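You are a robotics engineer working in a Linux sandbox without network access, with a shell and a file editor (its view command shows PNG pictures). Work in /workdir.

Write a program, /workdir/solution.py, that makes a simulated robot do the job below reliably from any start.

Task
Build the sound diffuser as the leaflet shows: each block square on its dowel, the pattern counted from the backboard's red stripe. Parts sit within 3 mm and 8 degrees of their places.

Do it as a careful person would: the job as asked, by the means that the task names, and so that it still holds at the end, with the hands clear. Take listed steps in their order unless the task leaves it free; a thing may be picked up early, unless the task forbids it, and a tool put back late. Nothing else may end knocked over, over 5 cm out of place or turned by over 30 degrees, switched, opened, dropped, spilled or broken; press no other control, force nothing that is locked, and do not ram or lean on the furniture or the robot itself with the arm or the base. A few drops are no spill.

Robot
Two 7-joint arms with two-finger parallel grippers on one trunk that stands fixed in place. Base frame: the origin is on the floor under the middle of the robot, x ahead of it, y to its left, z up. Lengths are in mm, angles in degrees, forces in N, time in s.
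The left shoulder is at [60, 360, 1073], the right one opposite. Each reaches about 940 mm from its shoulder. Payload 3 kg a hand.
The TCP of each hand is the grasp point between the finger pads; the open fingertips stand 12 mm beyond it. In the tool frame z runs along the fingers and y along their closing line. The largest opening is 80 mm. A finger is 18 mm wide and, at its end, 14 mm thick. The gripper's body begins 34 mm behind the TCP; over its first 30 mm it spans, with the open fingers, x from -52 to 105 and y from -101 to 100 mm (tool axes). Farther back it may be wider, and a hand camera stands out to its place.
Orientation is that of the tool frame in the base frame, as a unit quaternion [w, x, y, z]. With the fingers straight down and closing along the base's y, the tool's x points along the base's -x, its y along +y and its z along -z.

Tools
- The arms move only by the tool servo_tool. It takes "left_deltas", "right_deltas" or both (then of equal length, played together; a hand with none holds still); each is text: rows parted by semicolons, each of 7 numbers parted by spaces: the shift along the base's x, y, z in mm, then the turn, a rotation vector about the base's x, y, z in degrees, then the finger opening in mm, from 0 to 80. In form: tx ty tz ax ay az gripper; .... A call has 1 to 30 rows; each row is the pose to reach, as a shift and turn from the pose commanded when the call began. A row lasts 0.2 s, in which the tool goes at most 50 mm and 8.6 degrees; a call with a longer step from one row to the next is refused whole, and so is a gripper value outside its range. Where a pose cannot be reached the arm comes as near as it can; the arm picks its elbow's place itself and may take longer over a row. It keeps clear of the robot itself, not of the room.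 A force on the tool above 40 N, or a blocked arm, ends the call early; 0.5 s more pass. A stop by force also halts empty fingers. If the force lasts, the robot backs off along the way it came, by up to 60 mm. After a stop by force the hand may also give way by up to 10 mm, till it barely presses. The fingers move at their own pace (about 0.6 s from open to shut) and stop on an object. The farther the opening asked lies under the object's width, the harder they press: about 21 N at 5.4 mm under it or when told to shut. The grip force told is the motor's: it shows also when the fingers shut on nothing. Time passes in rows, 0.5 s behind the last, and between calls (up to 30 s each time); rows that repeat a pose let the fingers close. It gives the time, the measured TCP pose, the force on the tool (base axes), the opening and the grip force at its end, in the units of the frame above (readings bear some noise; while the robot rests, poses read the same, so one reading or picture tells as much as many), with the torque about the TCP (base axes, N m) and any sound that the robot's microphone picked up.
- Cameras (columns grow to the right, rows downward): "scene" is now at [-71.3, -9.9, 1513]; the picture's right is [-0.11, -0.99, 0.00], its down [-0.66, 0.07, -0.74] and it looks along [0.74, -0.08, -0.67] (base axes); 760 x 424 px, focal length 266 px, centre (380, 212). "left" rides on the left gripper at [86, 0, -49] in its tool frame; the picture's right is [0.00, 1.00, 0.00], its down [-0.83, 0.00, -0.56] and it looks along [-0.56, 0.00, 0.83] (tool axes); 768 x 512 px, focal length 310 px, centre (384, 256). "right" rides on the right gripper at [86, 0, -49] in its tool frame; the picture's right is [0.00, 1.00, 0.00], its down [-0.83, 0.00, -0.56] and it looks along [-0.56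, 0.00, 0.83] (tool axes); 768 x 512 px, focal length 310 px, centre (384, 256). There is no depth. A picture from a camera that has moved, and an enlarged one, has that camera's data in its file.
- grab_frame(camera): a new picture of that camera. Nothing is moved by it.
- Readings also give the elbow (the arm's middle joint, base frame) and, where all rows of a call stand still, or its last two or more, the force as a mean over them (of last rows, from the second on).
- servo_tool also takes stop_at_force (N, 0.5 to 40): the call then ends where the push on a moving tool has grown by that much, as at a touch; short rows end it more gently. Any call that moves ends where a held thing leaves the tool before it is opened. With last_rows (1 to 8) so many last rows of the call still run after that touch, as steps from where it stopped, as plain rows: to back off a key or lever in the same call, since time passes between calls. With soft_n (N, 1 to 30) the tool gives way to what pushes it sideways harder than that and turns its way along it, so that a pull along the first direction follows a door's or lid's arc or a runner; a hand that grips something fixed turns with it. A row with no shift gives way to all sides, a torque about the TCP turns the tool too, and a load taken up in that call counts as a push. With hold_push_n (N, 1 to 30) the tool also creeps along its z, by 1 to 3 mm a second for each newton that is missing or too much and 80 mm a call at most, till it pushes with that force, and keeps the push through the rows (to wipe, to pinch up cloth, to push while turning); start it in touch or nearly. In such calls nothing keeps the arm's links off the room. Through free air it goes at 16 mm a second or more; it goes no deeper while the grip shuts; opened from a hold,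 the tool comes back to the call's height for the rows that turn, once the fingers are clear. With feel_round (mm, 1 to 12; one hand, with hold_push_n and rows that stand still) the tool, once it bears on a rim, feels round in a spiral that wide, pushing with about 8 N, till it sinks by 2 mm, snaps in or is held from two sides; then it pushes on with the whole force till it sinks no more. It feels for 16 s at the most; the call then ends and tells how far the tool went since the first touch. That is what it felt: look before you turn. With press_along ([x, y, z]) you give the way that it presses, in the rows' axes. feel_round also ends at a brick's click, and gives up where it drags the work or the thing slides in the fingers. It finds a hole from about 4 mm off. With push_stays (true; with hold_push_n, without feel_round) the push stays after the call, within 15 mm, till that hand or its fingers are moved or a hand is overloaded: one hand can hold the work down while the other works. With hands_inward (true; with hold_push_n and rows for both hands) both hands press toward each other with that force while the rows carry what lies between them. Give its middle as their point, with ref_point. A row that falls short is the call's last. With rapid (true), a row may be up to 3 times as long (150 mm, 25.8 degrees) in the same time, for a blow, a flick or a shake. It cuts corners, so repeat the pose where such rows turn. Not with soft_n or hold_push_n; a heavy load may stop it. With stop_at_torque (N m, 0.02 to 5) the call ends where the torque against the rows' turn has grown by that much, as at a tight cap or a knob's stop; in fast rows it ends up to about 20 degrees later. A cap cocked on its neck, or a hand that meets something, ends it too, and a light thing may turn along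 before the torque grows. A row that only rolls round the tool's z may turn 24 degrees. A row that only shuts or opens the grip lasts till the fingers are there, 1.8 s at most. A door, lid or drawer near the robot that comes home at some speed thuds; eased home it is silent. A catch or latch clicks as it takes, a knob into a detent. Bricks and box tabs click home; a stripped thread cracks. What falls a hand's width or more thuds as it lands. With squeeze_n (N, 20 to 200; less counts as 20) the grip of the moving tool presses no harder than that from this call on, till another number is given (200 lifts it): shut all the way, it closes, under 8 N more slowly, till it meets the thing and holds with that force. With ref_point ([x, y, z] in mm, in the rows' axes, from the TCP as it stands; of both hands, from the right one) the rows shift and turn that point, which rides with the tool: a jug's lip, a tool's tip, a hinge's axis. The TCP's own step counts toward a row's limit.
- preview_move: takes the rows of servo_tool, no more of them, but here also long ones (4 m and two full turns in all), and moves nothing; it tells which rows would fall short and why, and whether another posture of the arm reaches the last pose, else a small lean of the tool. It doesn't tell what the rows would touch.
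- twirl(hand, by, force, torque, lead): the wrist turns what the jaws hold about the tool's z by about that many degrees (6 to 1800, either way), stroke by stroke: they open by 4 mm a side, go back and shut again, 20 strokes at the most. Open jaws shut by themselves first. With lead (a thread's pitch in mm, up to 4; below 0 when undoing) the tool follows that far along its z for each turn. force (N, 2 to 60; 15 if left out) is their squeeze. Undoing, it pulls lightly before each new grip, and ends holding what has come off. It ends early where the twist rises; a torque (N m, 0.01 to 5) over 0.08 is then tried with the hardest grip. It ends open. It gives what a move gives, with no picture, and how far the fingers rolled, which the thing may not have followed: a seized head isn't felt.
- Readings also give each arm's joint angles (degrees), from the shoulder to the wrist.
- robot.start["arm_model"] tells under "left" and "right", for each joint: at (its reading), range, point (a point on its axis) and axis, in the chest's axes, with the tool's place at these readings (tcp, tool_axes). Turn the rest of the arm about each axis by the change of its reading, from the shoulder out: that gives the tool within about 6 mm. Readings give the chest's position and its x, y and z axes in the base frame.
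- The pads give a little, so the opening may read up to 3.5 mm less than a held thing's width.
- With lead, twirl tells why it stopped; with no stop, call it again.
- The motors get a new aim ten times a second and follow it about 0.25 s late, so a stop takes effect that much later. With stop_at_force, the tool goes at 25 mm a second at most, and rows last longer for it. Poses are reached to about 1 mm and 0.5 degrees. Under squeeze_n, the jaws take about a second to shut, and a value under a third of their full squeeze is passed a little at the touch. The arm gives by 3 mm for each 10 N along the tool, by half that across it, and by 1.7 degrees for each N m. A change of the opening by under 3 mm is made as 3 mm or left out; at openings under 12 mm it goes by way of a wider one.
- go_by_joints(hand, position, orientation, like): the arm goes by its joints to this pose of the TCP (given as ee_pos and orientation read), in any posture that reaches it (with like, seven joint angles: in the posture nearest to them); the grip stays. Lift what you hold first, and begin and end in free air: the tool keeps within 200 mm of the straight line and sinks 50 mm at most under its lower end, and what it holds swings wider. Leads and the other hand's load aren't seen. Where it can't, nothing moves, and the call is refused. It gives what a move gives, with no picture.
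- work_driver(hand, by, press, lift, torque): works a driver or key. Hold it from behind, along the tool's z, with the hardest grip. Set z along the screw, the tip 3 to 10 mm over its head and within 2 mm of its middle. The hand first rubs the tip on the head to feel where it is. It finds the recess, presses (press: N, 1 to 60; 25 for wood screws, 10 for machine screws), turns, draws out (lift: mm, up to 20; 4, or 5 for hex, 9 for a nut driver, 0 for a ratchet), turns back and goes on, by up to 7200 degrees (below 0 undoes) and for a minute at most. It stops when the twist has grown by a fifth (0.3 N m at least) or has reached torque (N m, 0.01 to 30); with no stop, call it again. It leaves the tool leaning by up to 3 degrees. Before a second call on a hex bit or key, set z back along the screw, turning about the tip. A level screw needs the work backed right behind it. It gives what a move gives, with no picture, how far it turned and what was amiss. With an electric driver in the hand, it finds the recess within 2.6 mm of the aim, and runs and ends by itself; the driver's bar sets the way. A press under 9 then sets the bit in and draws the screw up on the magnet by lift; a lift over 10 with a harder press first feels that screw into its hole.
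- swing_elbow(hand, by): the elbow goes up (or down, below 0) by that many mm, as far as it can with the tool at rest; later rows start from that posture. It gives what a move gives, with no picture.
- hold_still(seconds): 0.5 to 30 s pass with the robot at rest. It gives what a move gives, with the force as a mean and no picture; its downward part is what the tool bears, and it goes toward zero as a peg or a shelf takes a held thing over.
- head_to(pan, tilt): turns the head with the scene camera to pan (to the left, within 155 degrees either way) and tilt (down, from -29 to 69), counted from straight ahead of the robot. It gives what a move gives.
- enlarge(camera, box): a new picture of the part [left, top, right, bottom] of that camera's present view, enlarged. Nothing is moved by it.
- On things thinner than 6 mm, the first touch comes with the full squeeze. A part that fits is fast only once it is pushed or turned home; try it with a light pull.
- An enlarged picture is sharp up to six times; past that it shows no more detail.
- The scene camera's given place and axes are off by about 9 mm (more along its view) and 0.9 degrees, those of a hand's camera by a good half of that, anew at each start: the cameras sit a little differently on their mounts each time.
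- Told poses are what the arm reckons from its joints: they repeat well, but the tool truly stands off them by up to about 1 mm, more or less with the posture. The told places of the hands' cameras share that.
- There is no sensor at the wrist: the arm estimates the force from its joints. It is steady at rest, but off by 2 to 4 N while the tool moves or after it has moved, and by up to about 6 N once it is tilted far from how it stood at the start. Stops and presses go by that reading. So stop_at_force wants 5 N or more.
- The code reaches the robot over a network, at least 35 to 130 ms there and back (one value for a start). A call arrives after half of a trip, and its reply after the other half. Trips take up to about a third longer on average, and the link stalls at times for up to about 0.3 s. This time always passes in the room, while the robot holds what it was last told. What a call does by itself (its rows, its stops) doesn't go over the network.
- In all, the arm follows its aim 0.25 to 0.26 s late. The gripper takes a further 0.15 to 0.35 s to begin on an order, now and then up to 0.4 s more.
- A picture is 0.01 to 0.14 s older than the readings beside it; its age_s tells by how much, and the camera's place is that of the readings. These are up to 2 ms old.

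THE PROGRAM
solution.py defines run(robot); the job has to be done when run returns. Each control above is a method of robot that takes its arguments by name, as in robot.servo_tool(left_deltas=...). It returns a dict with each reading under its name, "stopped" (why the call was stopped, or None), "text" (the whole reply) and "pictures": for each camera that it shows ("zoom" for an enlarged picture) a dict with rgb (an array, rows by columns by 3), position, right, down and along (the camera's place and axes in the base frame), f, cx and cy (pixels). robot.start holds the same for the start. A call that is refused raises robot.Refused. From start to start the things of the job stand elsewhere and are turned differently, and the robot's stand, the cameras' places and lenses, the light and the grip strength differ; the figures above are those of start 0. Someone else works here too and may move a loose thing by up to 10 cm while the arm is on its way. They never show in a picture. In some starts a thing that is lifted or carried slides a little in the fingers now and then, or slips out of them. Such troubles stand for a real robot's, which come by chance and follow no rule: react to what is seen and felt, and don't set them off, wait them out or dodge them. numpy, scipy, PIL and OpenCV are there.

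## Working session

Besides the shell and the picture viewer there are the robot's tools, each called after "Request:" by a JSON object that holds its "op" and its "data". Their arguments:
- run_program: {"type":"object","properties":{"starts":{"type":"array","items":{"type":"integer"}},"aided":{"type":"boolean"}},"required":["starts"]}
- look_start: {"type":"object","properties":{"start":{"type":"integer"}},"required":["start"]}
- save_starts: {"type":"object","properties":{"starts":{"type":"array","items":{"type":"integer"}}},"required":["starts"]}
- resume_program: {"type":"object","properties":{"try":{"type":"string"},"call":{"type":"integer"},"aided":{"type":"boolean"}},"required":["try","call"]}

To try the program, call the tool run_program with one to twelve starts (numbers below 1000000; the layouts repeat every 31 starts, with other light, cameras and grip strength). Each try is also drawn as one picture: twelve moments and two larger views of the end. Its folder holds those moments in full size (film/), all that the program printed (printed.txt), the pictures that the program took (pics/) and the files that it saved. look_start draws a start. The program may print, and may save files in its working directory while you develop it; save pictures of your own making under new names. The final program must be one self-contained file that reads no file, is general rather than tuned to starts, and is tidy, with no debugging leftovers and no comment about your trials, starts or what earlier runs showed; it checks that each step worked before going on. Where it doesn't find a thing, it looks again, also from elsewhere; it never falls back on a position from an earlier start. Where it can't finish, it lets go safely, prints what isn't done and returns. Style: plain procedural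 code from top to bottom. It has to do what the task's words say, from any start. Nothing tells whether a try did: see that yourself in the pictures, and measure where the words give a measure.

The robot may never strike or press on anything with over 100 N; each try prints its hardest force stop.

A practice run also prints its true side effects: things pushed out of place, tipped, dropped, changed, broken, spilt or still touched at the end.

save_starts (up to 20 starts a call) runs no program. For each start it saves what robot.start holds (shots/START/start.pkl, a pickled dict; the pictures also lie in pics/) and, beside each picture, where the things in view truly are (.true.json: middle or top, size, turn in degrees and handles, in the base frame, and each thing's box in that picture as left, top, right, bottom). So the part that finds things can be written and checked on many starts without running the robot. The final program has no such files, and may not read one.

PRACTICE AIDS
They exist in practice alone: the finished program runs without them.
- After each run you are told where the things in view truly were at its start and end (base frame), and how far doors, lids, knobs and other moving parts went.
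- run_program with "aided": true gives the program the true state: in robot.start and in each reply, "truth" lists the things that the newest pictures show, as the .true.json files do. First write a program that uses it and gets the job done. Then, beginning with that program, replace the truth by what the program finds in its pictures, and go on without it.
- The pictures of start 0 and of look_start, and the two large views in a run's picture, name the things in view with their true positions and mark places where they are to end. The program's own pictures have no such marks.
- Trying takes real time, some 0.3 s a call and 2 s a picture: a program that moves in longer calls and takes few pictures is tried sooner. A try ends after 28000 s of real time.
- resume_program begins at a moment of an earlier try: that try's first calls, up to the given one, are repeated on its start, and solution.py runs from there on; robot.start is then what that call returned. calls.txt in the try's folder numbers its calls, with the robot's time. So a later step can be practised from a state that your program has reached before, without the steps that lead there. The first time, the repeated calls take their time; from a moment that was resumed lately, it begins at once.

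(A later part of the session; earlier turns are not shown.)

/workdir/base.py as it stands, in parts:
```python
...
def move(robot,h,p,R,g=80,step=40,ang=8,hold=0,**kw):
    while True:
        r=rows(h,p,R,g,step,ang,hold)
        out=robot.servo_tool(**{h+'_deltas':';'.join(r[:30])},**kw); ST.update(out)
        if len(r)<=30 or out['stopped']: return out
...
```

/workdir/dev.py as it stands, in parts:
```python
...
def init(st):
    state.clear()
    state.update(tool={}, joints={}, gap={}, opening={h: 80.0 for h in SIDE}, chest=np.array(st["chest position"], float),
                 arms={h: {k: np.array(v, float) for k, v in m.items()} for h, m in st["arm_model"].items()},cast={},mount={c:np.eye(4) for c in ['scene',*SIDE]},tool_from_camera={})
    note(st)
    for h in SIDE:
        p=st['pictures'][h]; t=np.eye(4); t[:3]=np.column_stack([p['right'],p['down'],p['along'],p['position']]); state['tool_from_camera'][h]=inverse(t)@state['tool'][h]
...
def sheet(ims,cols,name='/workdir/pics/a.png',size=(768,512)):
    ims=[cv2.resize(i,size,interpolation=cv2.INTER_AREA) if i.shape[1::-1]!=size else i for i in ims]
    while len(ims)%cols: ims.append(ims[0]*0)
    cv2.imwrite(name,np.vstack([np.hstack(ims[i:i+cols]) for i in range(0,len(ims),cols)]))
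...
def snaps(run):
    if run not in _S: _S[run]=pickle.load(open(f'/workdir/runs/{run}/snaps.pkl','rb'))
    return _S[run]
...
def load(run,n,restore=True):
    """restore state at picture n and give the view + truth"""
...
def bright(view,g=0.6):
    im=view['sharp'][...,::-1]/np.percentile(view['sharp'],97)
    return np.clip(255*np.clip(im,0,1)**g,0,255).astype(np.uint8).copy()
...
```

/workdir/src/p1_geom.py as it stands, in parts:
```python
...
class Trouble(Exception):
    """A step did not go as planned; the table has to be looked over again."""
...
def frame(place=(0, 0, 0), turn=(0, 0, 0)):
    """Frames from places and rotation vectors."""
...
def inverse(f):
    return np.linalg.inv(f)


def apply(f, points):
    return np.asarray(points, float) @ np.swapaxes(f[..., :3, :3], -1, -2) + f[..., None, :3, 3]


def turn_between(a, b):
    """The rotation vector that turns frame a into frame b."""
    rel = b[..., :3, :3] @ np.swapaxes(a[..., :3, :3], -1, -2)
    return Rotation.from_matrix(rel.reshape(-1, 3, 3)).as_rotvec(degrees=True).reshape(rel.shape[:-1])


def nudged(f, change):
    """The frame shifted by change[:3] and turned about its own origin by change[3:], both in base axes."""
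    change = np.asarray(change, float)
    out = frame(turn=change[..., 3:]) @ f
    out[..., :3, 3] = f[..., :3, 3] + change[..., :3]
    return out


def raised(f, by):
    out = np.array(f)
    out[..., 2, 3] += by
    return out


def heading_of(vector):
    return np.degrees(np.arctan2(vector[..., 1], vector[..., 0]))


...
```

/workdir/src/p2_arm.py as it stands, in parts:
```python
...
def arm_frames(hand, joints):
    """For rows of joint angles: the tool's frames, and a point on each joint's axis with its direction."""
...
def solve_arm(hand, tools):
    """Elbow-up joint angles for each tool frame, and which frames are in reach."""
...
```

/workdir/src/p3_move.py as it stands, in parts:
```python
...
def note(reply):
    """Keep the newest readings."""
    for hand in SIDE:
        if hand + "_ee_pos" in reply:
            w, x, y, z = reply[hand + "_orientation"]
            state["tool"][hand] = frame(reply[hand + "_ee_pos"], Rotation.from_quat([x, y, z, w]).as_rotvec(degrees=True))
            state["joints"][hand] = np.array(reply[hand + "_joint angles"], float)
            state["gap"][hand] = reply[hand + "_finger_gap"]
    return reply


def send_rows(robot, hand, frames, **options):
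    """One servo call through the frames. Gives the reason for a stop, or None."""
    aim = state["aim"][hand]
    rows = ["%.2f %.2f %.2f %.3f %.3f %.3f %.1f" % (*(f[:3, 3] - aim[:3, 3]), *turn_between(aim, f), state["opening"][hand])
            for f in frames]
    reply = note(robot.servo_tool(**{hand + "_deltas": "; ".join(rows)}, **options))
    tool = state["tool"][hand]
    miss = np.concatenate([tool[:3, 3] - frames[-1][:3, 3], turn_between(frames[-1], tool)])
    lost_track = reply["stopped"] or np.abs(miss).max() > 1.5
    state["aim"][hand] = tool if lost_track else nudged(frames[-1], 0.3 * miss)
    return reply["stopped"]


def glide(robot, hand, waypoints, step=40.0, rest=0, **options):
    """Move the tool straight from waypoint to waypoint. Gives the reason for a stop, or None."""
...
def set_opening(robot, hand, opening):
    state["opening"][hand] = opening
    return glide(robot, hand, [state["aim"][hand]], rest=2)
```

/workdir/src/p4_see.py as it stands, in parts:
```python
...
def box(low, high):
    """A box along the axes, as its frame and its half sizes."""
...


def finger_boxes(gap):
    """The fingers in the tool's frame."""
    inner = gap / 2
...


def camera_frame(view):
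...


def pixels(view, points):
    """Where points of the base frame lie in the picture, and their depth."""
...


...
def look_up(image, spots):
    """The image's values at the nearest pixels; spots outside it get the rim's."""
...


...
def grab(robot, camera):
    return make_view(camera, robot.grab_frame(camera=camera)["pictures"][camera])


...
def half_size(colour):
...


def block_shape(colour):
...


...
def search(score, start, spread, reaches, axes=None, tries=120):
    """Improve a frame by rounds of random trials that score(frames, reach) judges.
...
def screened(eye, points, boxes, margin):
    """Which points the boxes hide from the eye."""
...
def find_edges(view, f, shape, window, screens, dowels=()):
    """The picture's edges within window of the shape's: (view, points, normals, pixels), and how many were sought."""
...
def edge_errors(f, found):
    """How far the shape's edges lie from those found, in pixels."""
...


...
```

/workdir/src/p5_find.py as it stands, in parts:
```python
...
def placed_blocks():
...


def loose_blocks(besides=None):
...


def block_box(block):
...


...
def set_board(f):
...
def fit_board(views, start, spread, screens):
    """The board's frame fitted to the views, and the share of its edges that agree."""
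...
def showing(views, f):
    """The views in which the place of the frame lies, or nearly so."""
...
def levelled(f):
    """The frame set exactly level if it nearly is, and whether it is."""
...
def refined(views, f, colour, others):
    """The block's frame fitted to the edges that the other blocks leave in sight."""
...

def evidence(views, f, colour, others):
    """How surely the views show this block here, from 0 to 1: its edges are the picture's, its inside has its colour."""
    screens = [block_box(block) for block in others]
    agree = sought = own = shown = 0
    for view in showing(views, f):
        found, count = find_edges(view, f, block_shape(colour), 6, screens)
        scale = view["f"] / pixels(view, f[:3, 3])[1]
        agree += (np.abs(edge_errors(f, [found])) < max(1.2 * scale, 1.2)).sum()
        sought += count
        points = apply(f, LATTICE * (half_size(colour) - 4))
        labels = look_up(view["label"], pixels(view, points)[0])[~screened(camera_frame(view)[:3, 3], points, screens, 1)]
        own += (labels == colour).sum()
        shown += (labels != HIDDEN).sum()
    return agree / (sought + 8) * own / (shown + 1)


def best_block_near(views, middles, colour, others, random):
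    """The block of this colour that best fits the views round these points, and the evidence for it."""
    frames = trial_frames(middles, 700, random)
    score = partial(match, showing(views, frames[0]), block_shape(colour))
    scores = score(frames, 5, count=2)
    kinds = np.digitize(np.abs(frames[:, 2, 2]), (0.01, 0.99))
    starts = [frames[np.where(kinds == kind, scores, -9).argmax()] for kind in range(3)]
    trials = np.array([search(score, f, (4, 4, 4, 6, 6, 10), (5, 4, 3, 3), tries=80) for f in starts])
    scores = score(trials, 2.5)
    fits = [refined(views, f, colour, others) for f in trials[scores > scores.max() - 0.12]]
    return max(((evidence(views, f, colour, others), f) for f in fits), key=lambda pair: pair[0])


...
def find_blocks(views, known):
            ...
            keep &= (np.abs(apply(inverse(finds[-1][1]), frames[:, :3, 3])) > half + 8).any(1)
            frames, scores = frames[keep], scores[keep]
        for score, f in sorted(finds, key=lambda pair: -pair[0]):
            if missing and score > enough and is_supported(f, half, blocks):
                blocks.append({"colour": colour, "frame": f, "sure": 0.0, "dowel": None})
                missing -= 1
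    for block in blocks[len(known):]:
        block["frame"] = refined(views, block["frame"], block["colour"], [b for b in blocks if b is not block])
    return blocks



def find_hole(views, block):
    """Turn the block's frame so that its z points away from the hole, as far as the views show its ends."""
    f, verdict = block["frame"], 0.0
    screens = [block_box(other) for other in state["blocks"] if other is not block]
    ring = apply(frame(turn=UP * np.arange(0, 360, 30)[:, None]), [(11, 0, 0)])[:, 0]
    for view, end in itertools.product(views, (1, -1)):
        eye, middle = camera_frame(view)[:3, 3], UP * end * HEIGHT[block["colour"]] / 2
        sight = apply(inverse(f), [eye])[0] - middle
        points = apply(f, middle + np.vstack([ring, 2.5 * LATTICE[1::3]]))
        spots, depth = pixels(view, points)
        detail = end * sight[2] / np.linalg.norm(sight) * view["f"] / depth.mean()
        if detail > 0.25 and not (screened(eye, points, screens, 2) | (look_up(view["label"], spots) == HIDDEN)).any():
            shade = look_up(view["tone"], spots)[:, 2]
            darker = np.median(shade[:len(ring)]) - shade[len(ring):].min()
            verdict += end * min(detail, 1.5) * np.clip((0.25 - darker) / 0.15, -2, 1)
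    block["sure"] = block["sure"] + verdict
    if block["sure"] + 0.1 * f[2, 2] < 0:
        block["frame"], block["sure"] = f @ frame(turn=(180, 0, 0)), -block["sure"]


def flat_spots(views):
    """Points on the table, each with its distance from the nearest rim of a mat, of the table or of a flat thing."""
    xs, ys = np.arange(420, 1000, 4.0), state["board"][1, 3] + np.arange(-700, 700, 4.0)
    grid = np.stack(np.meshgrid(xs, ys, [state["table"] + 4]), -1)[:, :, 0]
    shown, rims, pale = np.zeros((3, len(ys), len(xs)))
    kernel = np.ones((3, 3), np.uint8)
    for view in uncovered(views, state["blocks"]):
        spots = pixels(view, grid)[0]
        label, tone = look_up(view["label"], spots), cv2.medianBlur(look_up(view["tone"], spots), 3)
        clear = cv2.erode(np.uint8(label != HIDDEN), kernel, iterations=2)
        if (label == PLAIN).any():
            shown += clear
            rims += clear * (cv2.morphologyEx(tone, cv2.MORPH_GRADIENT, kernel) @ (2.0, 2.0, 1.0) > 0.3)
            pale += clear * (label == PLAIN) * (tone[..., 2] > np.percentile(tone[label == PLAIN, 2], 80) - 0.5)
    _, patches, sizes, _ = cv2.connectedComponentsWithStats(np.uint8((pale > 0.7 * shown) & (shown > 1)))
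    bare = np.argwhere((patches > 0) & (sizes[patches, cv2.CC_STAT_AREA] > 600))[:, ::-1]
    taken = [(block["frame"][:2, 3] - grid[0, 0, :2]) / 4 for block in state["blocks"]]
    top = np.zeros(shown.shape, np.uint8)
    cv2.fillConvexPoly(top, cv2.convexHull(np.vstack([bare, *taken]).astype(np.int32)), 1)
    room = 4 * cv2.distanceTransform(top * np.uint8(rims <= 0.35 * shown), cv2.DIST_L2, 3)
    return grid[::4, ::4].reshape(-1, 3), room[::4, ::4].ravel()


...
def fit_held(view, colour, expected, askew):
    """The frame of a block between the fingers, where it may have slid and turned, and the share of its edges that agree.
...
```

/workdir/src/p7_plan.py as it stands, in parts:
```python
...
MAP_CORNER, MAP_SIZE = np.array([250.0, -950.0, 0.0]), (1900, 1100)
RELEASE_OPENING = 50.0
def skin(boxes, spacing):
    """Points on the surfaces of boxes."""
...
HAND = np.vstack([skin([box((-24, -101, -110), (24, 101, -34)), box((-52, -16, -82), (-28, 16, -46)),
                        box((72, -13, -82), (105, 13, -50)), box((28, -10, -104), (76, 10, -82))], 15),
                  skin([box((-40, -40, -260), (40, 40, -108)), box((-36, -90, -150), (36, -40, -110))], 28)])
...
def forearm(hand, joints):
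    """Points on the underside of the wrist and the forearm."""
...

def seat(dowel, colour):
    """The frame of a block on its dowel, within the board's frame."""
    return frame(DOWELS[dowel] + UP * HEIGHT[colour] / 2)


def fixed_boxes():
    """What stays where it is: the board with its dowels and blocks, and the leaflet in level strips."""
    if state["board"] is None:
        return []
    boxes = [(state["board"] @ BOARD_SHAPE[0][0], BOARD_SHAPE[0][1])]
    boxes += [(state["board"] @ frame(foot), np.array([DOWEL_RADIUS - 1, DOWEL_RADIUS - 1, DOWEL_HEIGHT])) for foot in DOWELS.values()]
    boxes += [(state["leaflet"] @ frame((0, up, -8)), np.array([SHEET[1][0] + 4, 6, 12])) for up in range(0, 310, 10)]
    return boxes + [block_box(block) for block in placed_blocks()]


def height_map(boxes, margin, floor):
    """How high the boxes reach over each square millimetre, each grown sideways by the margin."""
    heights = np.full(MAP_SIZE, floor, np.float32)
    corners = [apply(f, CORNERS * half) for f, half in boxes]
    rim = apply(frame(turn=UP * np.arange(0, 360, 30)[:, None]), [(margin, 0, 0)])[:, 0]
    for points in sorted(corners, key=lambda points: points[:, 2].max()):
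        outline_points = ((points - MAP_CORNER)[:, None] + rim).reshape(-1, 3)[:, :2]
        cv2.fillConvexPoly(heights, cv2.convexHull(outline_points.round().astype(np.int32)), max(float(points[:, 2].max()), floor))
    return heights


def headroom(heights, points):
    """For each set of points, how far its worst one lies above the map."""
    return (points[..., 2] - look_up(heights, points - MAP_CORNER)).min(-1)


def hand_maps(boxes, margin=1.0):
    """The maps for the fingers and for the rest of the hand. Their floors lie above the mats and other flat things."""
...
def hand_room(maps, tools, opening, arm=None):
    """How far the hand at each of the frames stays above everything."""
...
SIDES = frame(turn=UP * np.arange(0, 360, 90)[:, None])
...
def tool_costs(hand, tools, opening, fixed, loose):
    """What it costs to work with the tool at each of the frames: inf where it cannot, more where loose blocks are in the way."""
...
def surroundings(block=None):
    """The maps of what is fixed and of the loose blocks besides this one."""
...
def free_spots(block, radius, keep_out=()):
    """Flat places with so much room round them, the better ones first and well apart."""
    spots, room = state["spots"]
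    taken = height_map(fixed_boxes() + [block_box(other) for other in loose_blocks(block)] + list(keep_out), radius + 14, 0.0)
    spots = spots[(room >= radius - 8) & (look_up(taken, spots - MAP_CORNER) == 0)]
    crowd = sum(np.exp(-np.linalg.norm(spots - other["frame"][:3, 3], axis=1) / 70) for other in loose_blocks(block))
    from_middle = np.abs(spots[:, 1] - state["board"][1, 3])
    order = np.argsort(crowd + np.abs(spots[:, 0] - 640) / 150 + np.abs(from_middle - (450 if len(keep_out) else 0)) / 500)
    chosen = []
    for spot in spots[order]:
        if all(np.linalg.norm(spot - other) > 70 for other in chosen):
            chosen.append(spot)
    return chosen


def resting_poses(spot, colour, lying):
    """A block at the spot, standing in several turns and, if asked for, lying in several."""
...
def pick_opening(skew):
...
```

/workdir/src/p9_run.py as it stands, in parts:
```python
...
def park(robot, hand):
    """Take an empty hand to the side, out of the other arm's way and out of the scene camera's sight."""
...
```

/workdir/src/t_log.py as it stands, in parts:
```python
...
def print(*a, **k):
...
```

```bash
cd /workdir; cat > solution.py <<'E'
import numpy as np
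def show(tag, r, hand):
    print(tag, r["clock"], r[hand+"_ee_pos"], r[hand+"_force"], r[hand+"_finger_gap"], r[hand+"_finger_force"], "|", r["stopped"])
def run(robot):
    s = robot.start
    hand = "left" if s["left_finger_gap"] < 48 else "right"
    show("start", s, hand)
    r = robot.servo_tool(**{hand+"_deltas": "0 0 0 0 0 0 41;0 0 0 0 0 0 41;0 0 0 0 0 0 41"}); show("relax", r, hand)
    r = robot.servo_tool(**{hand+"_deltas": ";".join(["0 0 0 0 0 0 41"]*5)}, hold_push_n=8, feel_round=4, press_along=[0,0,-1]); show("feel", r, hand)
    print(r["text"][:500])
    r = robot.hold_still(seconds=0.5); show("still", r, hand)
    r = robot.servo_tool(**{hand+"_deltas": "0 0 0 0 0 0 50;0 0 0 0 0 0 50;0 0 0 0 0 0 50"}); show("open", r, hand)
    robot.grab_frame(camera=hand)
E
sed -n 195,199p runs/010_start12/calls.txt | cut -c1-200; sed -n 256,259p runs/010_start12/calls.txt | cut -c1-200
```

```text
195 389.7 s grab_frame
196 390.9 s servo_tool
197 392.6 s servo_tool
198 394.4 s servo_tool
199 395.6 s servo_tool
256 478.3 s servo_tool
257 479.3 s servo_tool
258 480.3 s servo_tool
259 482.1 s servo_tool
```

Request:
{"op": "resume_program", "data": {"try": "010_start12", "call": 197}}

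```text
start 12: the program ran to its end; ended at 400 s after 5 calls; force stops 0; side effects: none; picture: runs/014_start12/film.png
truly, at the start (base frame, mm): dowel backboard middle [790.0, 23.0, 756.0], turned -85.0 degrees; low block middle [593.0, 137.0, 755.0], turned 156.0 degrees; low block middle [696.0, 217.0, 764.0], turned -93.0 degrees; low block middle [574.0, -278.0, 761.0], turned -136.0 degrees; low block middle [704.0, -364.0, 764.0], turned 15.0 degrees; short block middle [627.0, 295.0, 776.0], turned 116.0 degrees; short block middle [700.0, 294.0, 776.0], turned -95.0 degrees; short block middle [733.0, -498.0, 767.0], turned 140.0 degrees; short block middle [648.0, -243.0, 776.0], turned 175.0 degrees; medium block middle [778.0, 290.0, 789.0], turned -90.0 degrees; medium block middle [801.0, 404.0, 780.0], turned 105.0 degrees; medium block middle [782.0, -261.0, 789.0], turned -86.0 degrees; medium block middle [860.0, -426.0, 775.0], turned 89.0 degrees; tall block middle [774.0, 212.0, 801.0], turned -94.0 degrees; tall block middle [730.0, 509.0, 792.0], turned 116.0 degrees; tall block middle [786.0, -330.0, 801.0], turned 63.0 degrees
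truly, at the end (base frame, mm): dowel backboard middle [790.0, 23.0, 756.0], turned -85.0 degrees; low block middle [875.0, -37.0, 773.0], turned -175.0 degrees; low block middle [776.0, 45.0, 773.0], turned -175.0 degrees; low block middle [817.0, 94.0, 773.0], turned -175.0 degrees; low block middle [734.0, -5.0, 773.0], turned 95.0 degrees; short block middle [867.0, 53.0, 785.0], turned 5.0 degrees; short block middle [644.0, 587.0, 767.0], turned -105.0 degrees; short block middle [733.0, -498.0, 767.0], turned 140.0 degrees; short block middle [644.0, -676.0, 767.0], turned 120.0 degrees; medium block middle [778.0, 290.0, 789.0], turned -90.0 degrees; medium block middle [782.0, -261.0, 789.0], turned -86.0 degrees; medium block middle [628.0, -533.0, 780.0], turned 75.0 degrees; tall block middle [774.0, 212.0, 801.0], turned -94.0 degrees; tall block middle [730.0, 509.0, 792.0], turned 116.0 degrees; tall block middle [786.0, -330.0, 801.0], turned 63.0 degrees; tall block middle [685.0, -134.0, 792.0], turned 61.0 degrees
start 392.6 [867.1, 54.3, 817.3] [-0.3, -1.2, -1.1] 43.9 24.3 | None
relax 393.8 [867.1, 54.4, 817.4] [-0.3, -1.2, -1.0] 43.9 23.5 | None
feel 396.9 [866.4, 52.9, 798.6] [0.4, -0.1, -0.1] 43.9 24.3 | stopped in row 5 (left hand): it sank and bears again, or is held from two sides; the commanded pose is now the measured one
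clock: 396.9
left_ee_pos: [866.4, 52.9, 798.6]
left_orientation: [-0.016, 0.946, 0.043, 0.322]
left_force: [0.4, -0.1, -0.1]
left_mean force: [0.0, -1.37, 2.16]
left_torque: [-0.05, -0.12, -0.02]
left_finger_gap: 43.9
left_finger_force: 24.3
left_joint angles: [11.6, 73.5, 18.5, 52.7, -63.4, 31.2, -114.0]
left_elbow: [372.8, 268.9, 1087.8]
right_ee_pos: [450.9, -520.1, 1149.6]
right_orientation: [0.001, -0.502, 0.865, 0.001]
right_force: [-0.6, -0.2, 0.5]
right_mean force: [-0.71, -0.08, 0.24]
r
still 398.1 [866.4, 52.9, 798.7] [1.0, 0.5, -0.6] 43.9 24.2 | None
open 399.7 [866.4, 52.9, 798.6] [1.0, 0.4, -0.9] 49.6 0.1 | None
```

```bash
cd /workdir; for r in 010_start0 010_start12 010_start26; do grep -h "evidence" runs/$r/log.txt | awk '{print $6}' | sort -n | head -14 | tr '\n' ' '; echo; done; grep -h "board 0" runs/010_start*/log.txt | awk '{print $6}' | sort -n | head -30 | tr '\n' ' '; echo; awk '$1>=502 && $1<=560' runs/010_start0/log.txt | cut -c1-170 | grep -v "travel\|stop:" | head -50
```

```text
0.10 0.28 0.38 0.47 0.51 0.64 0.66 0.66 0.67 0.68 0.68 0.69 0.71 0.72 
0.36 0.54 0.55 0.67 0.68 0.68 0.70 0.71 0.73 0.73 0.73 0.73 0.75 0.75 
0.53 0.65 0.66 0.68 0.69 0.73 0.79 0.79 0.79 0.79 0.79 0.79 0.79 0.79 
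0.41 0.41 0.42 0.62 0.65 0.65 0.65 0.65 0.65 0.65 0.65 0.66 0.66 0.66 0.66 0.66 0.67 0.68 0.69 0.71 0.73 0.74 0.75 0.75 0.76 0.77 0.77 0.78 0.78 0.79 
 502  875.0   pic 129 evidence 0.72 err [ 1.1 -1.2 -2.7] dyaw 0.4 tilt 0
 502  875.0   seated (2, 1) True turn -0.3 off [ 0. -0.  0.]
 502  875.0 MOVE medium left [792. 314. 788.] -> (1, 0) lean 0 0 skew 0 cost 1  1s grip [ 0.  0. 26.] gz 1.0
 506  886.5   pic 130 evidence 0.86 err [-0.6 -2.3 -2.8] dyaw -0.2 tilt 0
 507  888.8   lower 0.0 [ 0.2  0.4 -0.1] [ 0.3 -0.2 -0.2]
 508  888.8   pic 131 evidence 0.84 err [-0.6 -2.  -2.3] dyaw -0.1 tilt 0
 512  894.1   lower 0.0 [-0.1  0.2 -0.2] [ 0.2 -0.3  0.2]
 514  897.3   gap 43.8
 517  903.2   pic 132 held 0.54 shift [ 0.2  0.1 -0.7] turn [ 0.1 -0.1  0.3] err [ 2.   0.1 -1.8] dyaw -0.5 tilt 0
 517  903.2   pic 132 held 0.69 shift [ 0.8  0.5 -0.1] turn [-1.1  0.8  0.2] err [  2.8   0.3 -17. ] dyaw -0.3 tilt 0
 517  903.2   pic 132 board 0.85 shift [0.1 0.8 0.1] turn -0.05
 518  904.9   lower 0.0 [-1.4  0.7 -0.5] [-0.  -0.2  0.1]
 519  904.9   pic 133 held 0.71 shift [-0.4  0.4  0.6] turn [-0.6 -0.8 -0.2] err [ -1.3  -0.7 -17.6] dyaw 0.9 tilt 12
 519  904.9   pic 133 board 0.88 shift [-0.3 -0.1 -0.3] turn 0.04
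 523  909.5   lower 0.0 [-1.6  1.5 69.9] [-0.2 -0.2  0.1]
 528  916.8   pic 134 held 0.64 shift [-0.7  0.5  0.6] turn [ 0.4  0.6 -0.3] err [ -2.   0. -31.] dyaw 2.3 tilt 36
 528  916.8   pic 134 board 0.65 shift [-3.1 -0.9 -0.5] turn 0.74
 530  922.5   lower 0.0 [ 0.6  0.2 -0.8] [-0.1 -0.1 -0.1]
 534  926.9   lower 19.2 [ 1.   0.6 19.2] [-0.1 -0.1 -0.1]
 536  929.3   pic 135 held 0.67 shift [ 0.1 -0.3 -0.4] turn [ 1.1 -0.3 -0.4] err [ -2.   -0.7 -30.9] dyaw 2.0 tilt 36
 536  929.3   pic 135 board 0.86 shift [-2.3 -0.2  1. ] turn 0.13
 539  935.6   lower 0.0 [ 0.5 -0.4  0.3] [-0.1 -0.1 -0. ]
 540  936.9   lower 21.6 [ 0.8 -1.  21.6] [-0.1 -0.1 -0. ]
 542  938.6   pic 136 held 0.62 shift [-0.4 -0.4  1. ] turn [ 0.5 -0.2  0.1] err [ -1.9  -0.9 -32.1] dyaw 1.5 tilt 36
 542  938.6   pic 136 board 0.86 shift [-0.5  0.  -0.3] turn -0.02
 546  945.7   lower 0.0 [0.2 0.4 0.9] [-0.1 -0.1 -0.1]
 550  949.9   lower 20.6 [ 0.8  0.4 20.6] [-0.1 -0.2  0.2]
 552  952.0   pic 137 held 0.61 shift [-0.6  0.3  1. ] turn [-0.1  0.1 -0. ] err [ -1.5   0.6 -32.9] dyaw 1.4 tilt 36
 552  952.0   pic 137 board 0.86 shift [ 0.2  0.3 -0. ] turn 0.03
 556  959.3   lower 0.0 [-0.8 -0.1 -0.8] [-0.3 -0.3  0.2]
 560  963.7   lower 17.7 [ 1.5  1.  17.7] [-0.1  0.2  0.2]
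```

```bash
cd /workdir; awk '$1>=514 && $1<=530' runs/010_start0/log.txt | cut -c1-250; sed -n 514,530p runs/010_start0/calls.txt | cut -c1-150; cat > t_tmp.py <<'E'
from dev import *
for n in (132,133,134):
    s=snaps('010_start0')[n]['state']; print(n,s['tool']['left'][:3,3],s['aim']['left'][:3,3],s['joints']['left'])
ims=[bright(load('010_start0',n)[0]) for n in (131,132,133,134)]
sheet(ims,2,size=(600,400))
E
python t_tmp.py
```

```text
 514  897.3   gap 43.8
 516  903.2   travel left [ 0.4  0.1 14.1] dq [ 3  0 -4  0  3  0 -1]
 517  903.2   pic 132 held 0.54 shift [ 0.2  0.1 -0.7] turn [ 0.1 -0.1  0.3] err [ 2.   0.1 -1.8] dyaw -0.5 tilt 0
 517  903.2   pic 132 held 0.69 shift [ 0.8  0.5 -0.1] turn [-1.1  0.8  0.2] err [  2.8   0.3 -17. ] dyaw -0.3 tilt 0
 517  903.2   pic 132 board 0.85 shift [0.1 0.8 0.1] turn -0.05
 518  904.9   lower 0.0 [-1.4  0.7 -0.5] [-0.  -0.2  0.1]
 519  904.9   pic 133 held 0.71 shift [-0.4  0.4  0.6] turn [-0.6 -0.8 -0.2] err [ -1.3  -0.7 -17.6] dyaw 0.9 tilt 12
 519  904.9   pic 133 board 0.88 shift [-0.3 -0.1 -0.3] turn 0.04
 523  909.5   lower 0.0 [-1.6  1.5 69.9] [-0.2 -0.2  0.1]
 528  916.8   pic 134 held 0.64 shift [-0.7  0.5  0.6] turn [ 0.4  0.6 -0.3] err [ -2.   0. -31.] dyaw 2.3 tilt 36
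 528  916.8   pic 134 board 0.65 shift [-3.1 -0.9 -0.5] turn 0.74
 530  922.5   lower 0.0 [ 0.6  0.2 -0.8] [-0.1 -0.1 -0.1]
514 897.3 s servo_tool
515 902.2 s servo_tool
516 903.2 s servo_tool
517 903.2 s grab_frame
518 904.9 s servo_tool
519 905.0 s grab_frame
520 906.0 s servo_tool
521 907.7 s servo_tool
522 908.5 s servo_tool
523 909.5 s servo_tool
524 912.7 s servo_tool
525 914.0 s servo_tool
526 915.0 s servo_tool
527 916.8 s servo_tool
528 916.8 s grab_frame
529 918.8 s servo_tool
530 922.5 s servo_tool
132 [750.8  35.7 934.5] [750.53  35.61 934.57] [27.7 48.3 -4.1 65.8  3.3 66.  32.5]
133 [757.3  39.1 923.6] [758.27  38.61 923.96] [22.5 70.5  0.3 25.7  7.6 93.8 31.2]
134 [755.8  36.6 898. ] [755.8  36.6 898. ] [20.1 71.6  8.5 27.9  1.2 91.3 32.2]
```

View /workdir/pics/a.png

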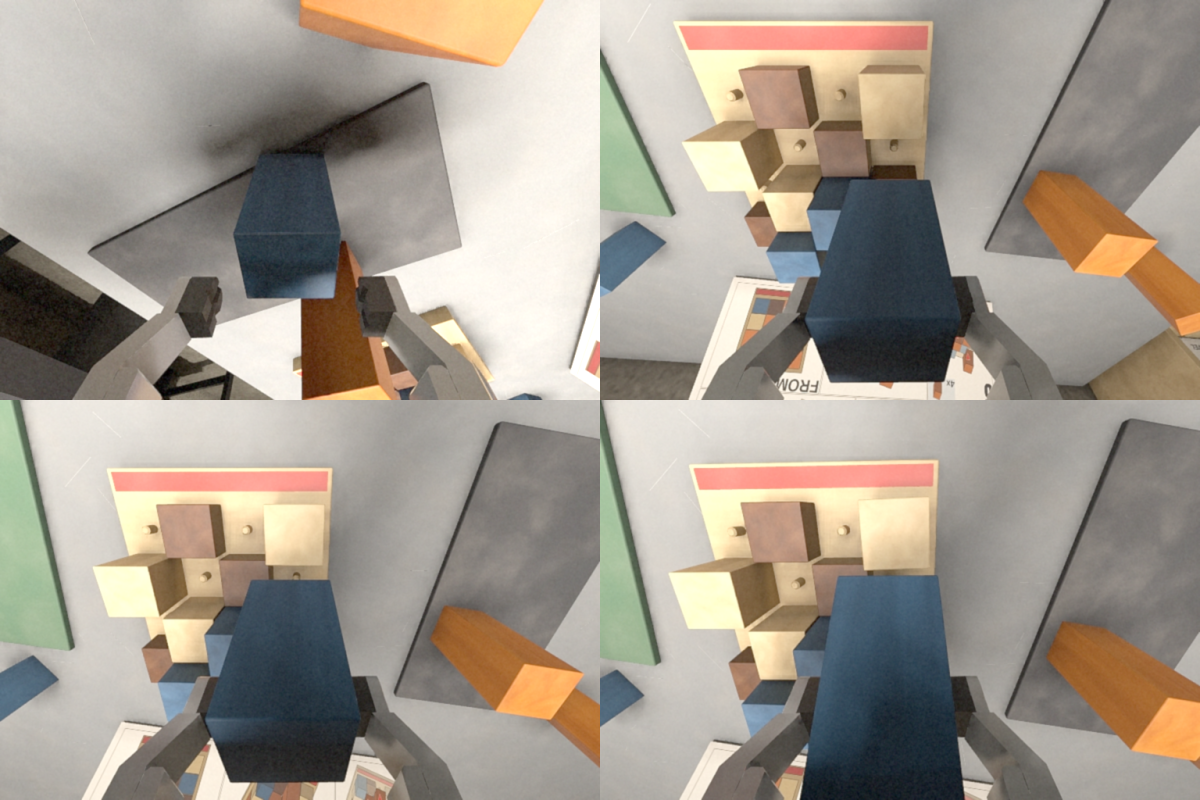

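```bash
cd /workdir; cp -r src src_v1; python - <<'E'
import re
def sub(path, old, new, count=1):
    s=open(path).read(); assert old in s, (path, old); open(path,'w').write(s.replace(old,new,count))
sub('src/p3_move.py','''            state["gap"][hand] = reply[hand + "_finger_gap"]
''','''            state["gap"][hand] = reply[hand + "_finger_gap"]
            state["squeeze"][hand] = reply[hand + "_finger_force"]
''')
sub('src/p3_move.py','''    lost_track = reply["stopped"] or np.abs(miss).max() > 1.5
    state["aim"][hand] = tool if lost_track else nudged(frames[-1], 0.3 * miss)''','''    lost_track = reply["stopped"] or np.abs(miss).max() > 6
    state["aim"][hand] = tool if lost_track else nudged(frames[-1], 0.3 * miss)''')
sub('src/p4_see.py','''robot.grab_frame(camera=camera)["pictures"]''','''note(robot.grab_frame(camera=camera))["pictures"]''')
sub('src/p7_plan.py','''    boxes += [(state["leaflet"] @ frame((0, up, -8)), np.array([SHEET[1][0] + 4, 6, 12])) for up in range(0, 310, 10)]
''','''    if state["leaflet"] is not None:
        boxes += [(state["leaflet"] @ frame((0, up, -8)), np.array([SHEET[1][0] + 4, 6, 12])) for up in range(0, 310, 10)]
''')
sub('src/p5_find.py','''    """Points on the table, each with its distance from the nearest rim of a mat, of the table or of a flat thing."""''',
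'''    """Points on the table, each with its distance from the nearest rim of any flat thing and from the table's edge."""''')
sub('src/p5_find.py','''    room = 4 * cv2.distanceTransform(top * np.uint8(rims <= 0.35 * shown), cv2.DIST_L2, 3)
    return grid[::4, ::4].reshape(-1, 3), room[::4, ::4].ravel()''','''    top[[0, -1]] = 0
    room, inland = (4 * cv2.distanceTransform(area, cv2.DIST_L2, 3) for area in (top * np.uint8(rims <= 0.35 * shown), top))
    return grid[::4, ::4].reshape(-1, 3), room[::4, ::4].ravel(), inland[::4, ::4].ravel()''')
sub('src/p7_plan.py','''    spots, room = state["spots"]
''','''    spots, room, inland = state["spots"]
''')
sub('src/p7_plan.py','''    spots = spots[(room >= radius - 8) & (look_up(taken, spots - MAP_CORNER) == 0)]
''','''    free = (room >= radius - 8) & (look_up(taken, spots - MAP_CORNER) == 0)
    spots, near_edge = spots[free], np.maximum(115 - inland[free], 0) / 50
''')
sub('src/p7_plan.py','''    order = np.argsort(crowd + np.abs(spots[:, 0] - 640) / 150 + np.abs(from_middle - (450 if len(keep_out) else 0)) / 500)''',
'''    detour = np.abs(spots[:, 0] - 640) / 150 + np.abs(from_middle - (450 if len(keep_out) else 0)) / 500
    order = np.argsort(crowd + near_edge + detour)''')
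sub('src/p5_find.py','''    return blocks



def find_hole''','''    return blocks


def find_hole''')
E
cat > src/p8_work.py <<'E'

# ---------------------------------------------------------------- taking and placing

TOUCH = 9.0
GRIP_OPENING = WIDTH - 3
SEATED = 4.0


def move_or_fail(robot, hand, waypoints, **options):
    stopped = glide(robot, hand, waypoints, **options)
    if stopped:
        raise Trouble("the %s arm was stopped: %s" % (hand, stopped))


def has_arrived(hand, goal):
    tool = state["tool"][hand]
    return np.linalg.norm(tool[:3, 3] - goal[:3, 3]) < 3.5 and np.linalg.norm(turn_between(tool, goal)) < 2


def travel(robot, hand, goal, floor=0.0):
    """Rise as far as needed to pass over everything and above floor, and go to the goal or to a place straight above it."""
    joints, reached = solve_arm(hand, goal[None])
    if not reached[0]:
        raise Trouble("the %s arm cannot reach %s" % (hand, goal[:3, 3].round()))
    path = np.linspace(state["joints"][hand], joints[0], 160)
    tools, load = arm_frames(hand, path)[0], state["load"]
    carried = finger_boxes(80) + ([(inverse(load["grip"]), half_size(load["block"]["colour"]))] if load else [])
    points = np.hstack([apply(tools, np.vstack([HAND, skin(carried, 15)])), forearm(hand, path)])
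    boxes = fixed_boxes() + [block_box(block) for block in loose_blocks(load and load["block"])]
    lacking = 16 - headroom(height_map(boxes, 25, max(floor, state["table"] + 20)), points)
    cruise = np.where(lacking > 0, tools[:, 2, 3] + lacking, 0).max()
    tools[0], tools[-1] = state["aim"][hand], goal
    tools[:, 2, 3] = np.maximum(tools[:, 2, 3], cruise)
    steps = np.maximum(np.linalg.norm(np.diff(tools[:, :3, 3], axis=0), axis=1) / 32,
                       np.linalg.norm(turn_between(tools[:-1], tools[1:]), axis=1) / 6.8)
    rows = np.flatnonzero(np.diff(np.cumsum(steps).astype(int)))
    move_or_fail(robot, hand, [tools[0], tools[0], *tools[rows + 1], tools[-1]])


def lower(robot, hand, waypoints, step=5.0):
    """Feel the way down through the waypoints, stopping at a touch. Gives whether the tool got to the last one."""
    glide(robot, hand, waypoints, step=step, stop_at_force=TOUCH)
    return has_arrived(hand, waypoints[-1])


def backed_off(tool, by):
    """The tool drawn back upward without shifting along its closing line."""
    way = UP - tool[2, 1] * tool[:3, 1]
    return nudged(tool, (*(by * way / np.linalg.norm(way)), 0, 0, 0))


def is_holding(hand):
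    return GRIP_OPENING + 0.5 < state["gap"][hand] < WIDTH + 18 and state["squeeze"][hand] > 5


def check_block(robot, hand, block, enough):
    """Look at a loose block from close by and correct its frame."""
    views, others = [grab(robot, hand)], other_blocks(block)
    f = refined(views, block["frame"], block["colour"], others)
    if evidence(views, f, block["colour"], others) < enough or np.linalg.norm(f[:3, 3] - block["frame"][:3, 3]) > 10:
        raise Trouble("the %s block is not where it was" % NAME[block["colour"]])
    block["frame"] = f
    find_hole(views, block)
    if block["frame"] is not f:
        raise Trouble("the %s block has its hole at the other end" % NAME[block["colour"]])


def take(robot, move):
    """Go down to the block, looking at it twice on the way, grip it and lift it off."""
    hand, block = move["hand"], move["block"]

    def grasp(above):
        return backed_off(nudged(block["frame"], (0, 0, 0, 0, 0, move["skew"])) @ move["grip"], above)

    state["opening"][hand] = pick_opening(move["skew"])
    travel(robot, hand, grasp(70))
    for high, low, enough in ((65, 36, 0.15), (34, 0, 0.3)):
        check_block(robot, hand, block, enough)
        if not lower(robot, hand, [grasp(high), grasp(low)]):
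            raise Trouble("the hand did not get down to the %s block" % NAME[block["colour"]])
    set_opening(robot, hand, GRIP_OPENING)
    if not is_holding(hand):
        raise Trouble("the fingers missed the %s block" % NAME[block["colour"]])
    is_askew = state["gap"][hand] > WIDTH + 2
    state["load"] = {"hand": hand, "block": block,
                     "grip": inverse(block["frame"]) @ state["tool"][hand] if is_askew else move["grip"]}
    move_or_fail(robot, hand, [backed_off(state["aim"][hand], 30)], step=10.0)


def check_load(robot):
    """Look how the block sits in the fingers. Gives the view and the block's box."""
    load = state["load"]
    hand, colour = load["hand"], load["block"]["colour"]
    view = grab(robot, hand)
    if not is_holding(hand):
        raise Trouble("the %s block slipped out of the fingers" % NAME[colour])
    f, share = fit_held(view, colour, view["tool"] @ inverse(load["grip"]), state["gap"][hand] > WIDTH + 2)
    if share < 0.45:
        raise Trouble("it is unclear how the %s block sits in the fingers" % NAME[colour])
    load["grip"] = inverse(f) @ view["tool"]
    return view, (f, half_size(colour))


def let_go(robot, opening):
    """Stop pressing, open the fingers and draw the hand up."""
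    load = state["load"]
    hand = load["hand"]
    load["block"]["frame"] = levelled(state["tool"][hand] @ inverse(load["grip"]))[0]
    load["block"]["judged"] = state["load"] = None
    glide(robot, hand, [state["tool"][hand]])
    set_opening(robot, hand, opening)
    move_or_fail(robot, hand, [backed_off(state["aim"][hand], 25)], step=8.0)
    move_or_fail(robot, hand, [raised(state["aim"][hand], 30)], step=15.0)


def set_down(robot, goal):
    """Set the held block down at a free spot. Gives whether it came to rest at the table's height."""
    load = state["load"]
    hand = load["hand"]
    travel(robot, hand, raised(goal @ load["grip"], 30))
    check_load(robot)
    tool = goal @ load["grip"]
    if not lower(robot, hand, [raised(tool, 26), raised(tool, 14)]) or lower(robot, hand, [raised(tool, -14)], step=3.0):
        return False
    let_go(robot, max(state["gap"][hand] + 10, 56.0))
    return True


def set_aside(robot):
    """Set the held block down wherever its present grip allows."""
    load = state["load"]
    block, fixed, loose = load["block"], *surroundings(load["block"])
    everything = tuple(map(np.maximum, fixed, loose))
    options = []
    for lying in (False, True):
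        for spot in free_spots(block, max(HEIGHT[block["colour"]] / 2, 31) if lying else 31)[:10]:
            poses = (resting_poses(spot, block["colour"], lying)[:, None] @ SIDES).reshape(-1, 4, 4)
            costs = tool_costs(load["hand"], poses @ load["grip"], 58.0, everything, everything) + 20 * (poses[:, 2, 2] < 0.5)
            options.append((costs.min() + len(options), poses[costs.argmin()]))
    for cost, pose in sorted(options, key=lambda option: option[0])[:4]:
        if np.isfinite(cost) and set_down(robot, pose):
            return
    raise Trouble("there is no free spot for the %s block" % NAME[block["colour"]])


def check_board(view, held):
    """Correct the board's frame by a view from close by."""
    screens = [held] + [block_box(block) for block in loose_blocks(state["load"]["block"])]
    board, share = fit_board([view], state["board"], (2, 2, 1, 0.1, 0.1, 0.7), screens)
    if share < 0.35:
        raise Trouble("the board is not where it was")
    set_board(frame(board[:3, 3], UP * heading_of(board[:3, 0])))


def slide_home(robot, hand, tool):
    """Lower the held block onto its dowel; where it lands on a rim, feel round for the hole. Gives whether it is seated."""
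    def height():
        return state["tool"][hand][2, 3] - tool[2, 3]

    if lower(robot, hand, [raised(tool, DOWEL_HEIGHT + 5)]):
        lower(robot, hand, [raised(tool, -4)], step=3.0)
    for _ in range(2):
        before = height()
        if before < SEATED or not is_holding(hand):
            break
        send_rows(robot, hand, [state["aim"][hand]] * 5, hold_push_n=8, feel_round=3.5, press_along=[0, 0, -1])
        if height() > before - 2:
            break
    return is_holding(hand) and height() < SEATED and np.linalg.norm(state["tool"][hand][:2, 3] - tool[:2, 3]) < 5


def set_on_dowel(robot, move):
    hand, block, dowel, load = move["hand"], move["block"], move["dowel"], state["load"]
    within = inverse(state["board"]) @ move["goal"]
    beside = [HEIGHT[other["colour"]] for other in placed_blocks() if np.abs(np.subtract(other["dowel"], dowel)).max() == 1]
    hover = max([DOWEL_HEIGHT, *beside]) + 9

    def aim():
        check_board(*check_load(robot))
        tool = state["board"] @ within @ load["grip"]
        if hand_room(hand_maps(fixed_boxes(), 0.0), tool[None], WIDTH)[0] < -2 or not solve_arm(hand, tool[None])[1][0]:
            raise Trouble("the %s block has slid too far in the fingers" % NAME[block["colour"]])
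        if not lower(robot, hand, [raised(tool, hover + 1), raised(tool, hover)]):
            raise Trouble("the hand did not get over the dowel")
        return tool

    travel(robot, hand, raised(move["put"], hover + 12))
    aim()
    for _ in range(4):
        tool = aim()
        if slide_home(robot, hand, tool):
            break
        move_or_fail(robot, hand, [raised(state["tool"][hand], hover + tool[2, 3] - state["tool"][hand][2, 3])], step=8.0)
    else:
        raise Trouble("the %s block does not go onto its dowel" % NAME[block["colour"]])
    let_go(robot, RELEASE_OPENING)
    block.update(dowel=dowel, seat=within, frame=state["board"] @ within)
    check_seat([grab(robot, hand)], block)
    if not block["dowel"]:
        raise Trouble("the %s block does not sit squarely" % NAME[block["colour"]])


def carry_out(robot, move):
    for hand in SIDE:
        if hand != move["hand"]:
            park(robot, hand)
    take(robot, move)
    if move["dowel"]:
        set_on_dowel(robot, move)
    elif not set_down(robot, move["goal"]):
        raise Trouble("the spot for the %s block was not free" % NAME[move["block"]["colour"]])
E
sed -n 1,20p src/p5_find.py
```

```text
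# ---------------------------------------------------------------- finding the board and calibrating the cameras on it

def placed_blocks():
    return [block for block in state["blocks"] if block["dowel"]]


def loose_blocks(besides=None):
    return [block for block in state["blocks"] if not block["dowel"] and block is not besides]


def block_box(block):
    return block["frame"], half_size(block["colour"])


def board_shape():
    """The board with the blocks that are on it."""
    return BOARD_SHAPE + [(block["seat"], half_size(block["colour"]), block["colour"]) for block in placed_blocks()]
```

```bash
cd /workdir; export OMP_NUM_THREADS=1 OPENBLAS_NUM_THREADS=1; python - <<'E'
def sub(path, old, new, count=1):
    s=open(path).read(); assert old in s, (path, old); open(path,'w').write(s.replace(old,new,count))
sub('src/p5_find.py','''def block_box(block):''','''def other_blocks(block):
    return [other for other in state["blocks"] if other is not block]


def block_box(block):''')
s=open('src/p5_find.py').read()
a=s.index('def evidence('); b=s.index('def best_block_near')
s=s[:a]+'''def colour_share(views, f, colour, others):
    """How much of what the views show of a block here has its colour."""
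    screens, points = [block_box(block) for block in others], apply(f, LATTICE * (half_size(colour) - 4))
    own, shown = 2, 3
    for view in showing(views, f):
        labels = look_up(view["label"], pixels(view, points)[0])[~screened(camera_frame(view)[:3, 3], points, screens, 1)]
        own += (labels == colour).sum()
        shown += (labels != HIDDEN).sum()
    return own / shown


def evidence(views, f, colour, others):
    """How surely the views show this block here, from 0 to 1: its edges are the picture's, its inside has its colour."""
    screens = [block_box(block) for block in others]
    agree, sought = 0, 8
    for view in showing(views, f):
        found, count = find_edges(view, f, block_shape(colour), 6, screens)
        scale = view["f"] / pixels(view, f[:3, 3])[1]
        agree += (np.abs(edge_errors(f, [found])) < max(1.2 * scale, 1.2)).sum()
        sought += count
    return agree / sought * colour_share(views, f, colour, others)


'''+s[b:]
a=s.index('def flat_spots(')
s=s[:a]+'''def seat(dowel, colour):
    """The frame of a block on its dowel, within the board's frame."""
    return frame(DOWELS[dowel] + UP * HEIGHT[colour] / 2)


def is_square_on(f, dowel, colour):
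    """Whether a block at this frame sits squarely on the dowel."""
    off = inverse(state["board"] @ seat(dowel, colour)) @ f
    turn = (heading_of(off[:3, 0]) + 45) % 90 - 45
    return np.hypot(*off[:2, 3]) < 3.5 and abs(off[2, 3]) < 7 and abs(off[2, 2]) > 0.997 and abs(turn) < 4.5


def count_as_placed(block, dowel):
    within = seat(dowel, block["colour"])
    block.update(dowel=dowel, seat=within, frame=state["board"] @ within)


def check_seat(views, block):
    """Count a placed block as loose again if the views show it raised, turned or gone."""
    f, colour, others = block["frame"], block["colour"], other_blocks(block)
    seated = evidence(views, f, colour, others)
    changes = [(0, 0, up, 0, 0, turn) for up, turn in ((0, 0), (DOWEL_HEIGHT, 0), (0, 20), (0, -20), (0, 45))]
    fits = [refined(views, start, colour, others) for start in nudged(f, changes[:1] if seated > 0.6 else changes)]
    score, best = max(((evidence(views, g, colour, others), g) for g in fits), key=lambda pair: pair[0])
    is_elsewhere = score > max(seated + 0.15, 0.5) and not is_square_on(best, block["dowel"], colour)
    if is_elsewhere or colour_share(views, f, colour, others) < 0.25:
        block.update(dowel=None, frame=best)


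'''+s[a:]
s=s.replace('''    screens = [block_box(other) for other in state["blocks"] if other is not block]
''','''    screens = [block_box(other) for other in other_blocks(block)]
''')
open('src/p5_find.py','w').write(s)
sub('src/p7_plan.py','''def seat(dowel, colour):
    """The frame of a block on its dowel, within the board's frame."""
    return frame(DOWELS[dowel] + UP * HEIGHT[colour] / 2)


''','')
sub('src/p8_work.py','''    block.update(dowel=dowel, seat=within, frame=state["board"] @ within)
''','''    count_as_placed(block, dowel)
''')
E
sed -i 's/state.update(tool={}, joints={}, gap={}, /state.update(tool={}, joints={}, gap={}, squeeze={}, /' dev.py
cat > t_seat.py <<'E'
from dev import *
import re
for run in ('010_start0','010_start12'):
    L=[l for l in open(f'runs/{run}/log.txt') if 'SURVEY' in l]
    for l in (L[1],L[3],L[-1]):
        n=int(re.search(r'pic (\d+)',l)[1])
        _,T=load(run,n)
        views=[load(run,k,False)[0] for k in range(n-13,n+1)]
        tv=views[:3]+views[4:]
        set_board(fit_board(tv,state['board'],(3,3,0.5,0.01,0.01,1),[])[0])
        print(run,n,len(placed_blocks()))
        t=time.time(); out=[]
        for b in placed_blocks():
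            d=b['dowel']; count_as_placed(b,d); o=other_blocks(b); e=evidence(tv,b['frame'],b['colour'],o); c=colour_share(tv,b['frame'],b['colour'],o)
            check_seat(tv,b); out.append('%s%d%d %.2f/%.2f%s'%(NAME[b['colour']][0],*d,e,c,'' if b['dowel'] else ' UNSEAT'))
        print(' '.join(out),'%.0fs'%(time.time()-t))
    out=[]
    for l in open(f'runs/{run}/log.txt'):
        m=re.search(r'pic (\d+) evidence',l)
        if m: n=int(m[1])
        m=re.search(r'seated \((\d), (\d)\)',l)
        if m and snaps(run)[n]['cam']!='scene' and n+1 in snaps(run) and snaps(run)[n]['call']==int(l.split()[0]):
            v,T=load(run,n); d=(int(m[1]),int(m[2])); g=state['board']@seat(d,state['pattern'][d])
            b=min(state['blocks'],key=lambda b:np.linalg.norm(b['frame'][:3,3]-g[:3,3])); count_as_placed(b,d); o=other_blocks(b)
            e=evidence([v],b['frame'],b['colour'],o); c=colour_share([v],b['frame'],b['colour'],o); check_seat([v],b)
            out.append('%s%d%d %.2f/%.2f%s'%(NAME[b['colour']][0],*d,e,c,'' if b['dowel'] else ' UNSEAT'))
    print('single',' '.join(out))
E
python t_seat.py
```

```text
010_start0 50 1
l33 0.63/0.90 0s
010_start0 161 10
m32 0.57/0.93 m21 0.61/0.96 s22 0.75/0.97 s13 0.72/0.98 s31 0.72/0.96 l11 0.62/0.84 l33 0.50/0.89 l02 0.46/0.81 l20 0.70/0.92 s00 0.61/0.85 2s
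010_start0 443 12
t30 0.64/0.95 m03 0.57/0.94 m32 0.66/0.92 s22 0.69/0.89 s13 0.74/0.97 l11 0.70/0.91 l33 0.51/0.93 l02 0.54/0.89 l20 0.62/0.99 s00 0.55/0.79 m21 0.69/0.89 m10 0.78/0.99 3s
single l33 0.41/0.83 l20 0.79/0.97 l11 0.46/0.67 l02 0.54/0.77 s31 0.69/0.97 s22 0.78/0.97 s13 0.78/0.93 s00 0.11/0.83 s00 0.22/0.50 m32 0.66/0.89 m21 0.72/0.96 m21 0.64/0.96 m10 0.69/0.93 m03 0.71/0.97 t30 0.54/0.93
010_start12 137 14
t23 0.69/0.98 t30 0.76/0.97 m03 0.63/0.95 m21 0.77/0.95 m10 0.76/0.97 s31 0.62/0.94 s00 0.72/0.92 l11 0.70/0.94 l33 0.40/0.96 l20 0.73/0.96 l02 0.60/0.92 m32 0.51/0.89 s13 0.66/0.89 s22 0.88/0.99 3s
010_start12 196 14
t23 0.64/0.94 t30 0.79/0.96 m03 0.63/0.96 m21 0.79/0.96 m10 0.78/0.98 s31 0.36/0.93 s00 0.65/0.89 l11 0.67/0.94 l33 0.25/0.90 l20 0.70/0.96 l02 0.54/0.88 m32 0.64/0.95 s13 0.62/0.87 s22 0.86/0.96 2s
010_start12 256 13
t23 0.61/0.93 t30 0.81/0.96 m03 0.63/0.96 m21 0.79/0.96 m10 0.78/0.96 s00 0.64/0.88 l11 0.67/0.92 l33 0.29/0.90 l20 0.67/0.97 l02 0.55/0.88 m32 0.63/0.92 s13 0.58/0.84 s22 0.88/0.99 2s
single l33 0.38/0.97 l20 0.75/0.97 l11 0.83/0.93 l02 0.41/0.83 s31 0.68/0.97 s22 0.72/0.97 s13 0.74/0.97 s00 0.66/0.87 m32 0.79/0.97 m21 0.65/0.83 m10 0.53/0.95 m03 0.65/0.97 t30 0.60/0.87 t23 0.66/0.96
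```

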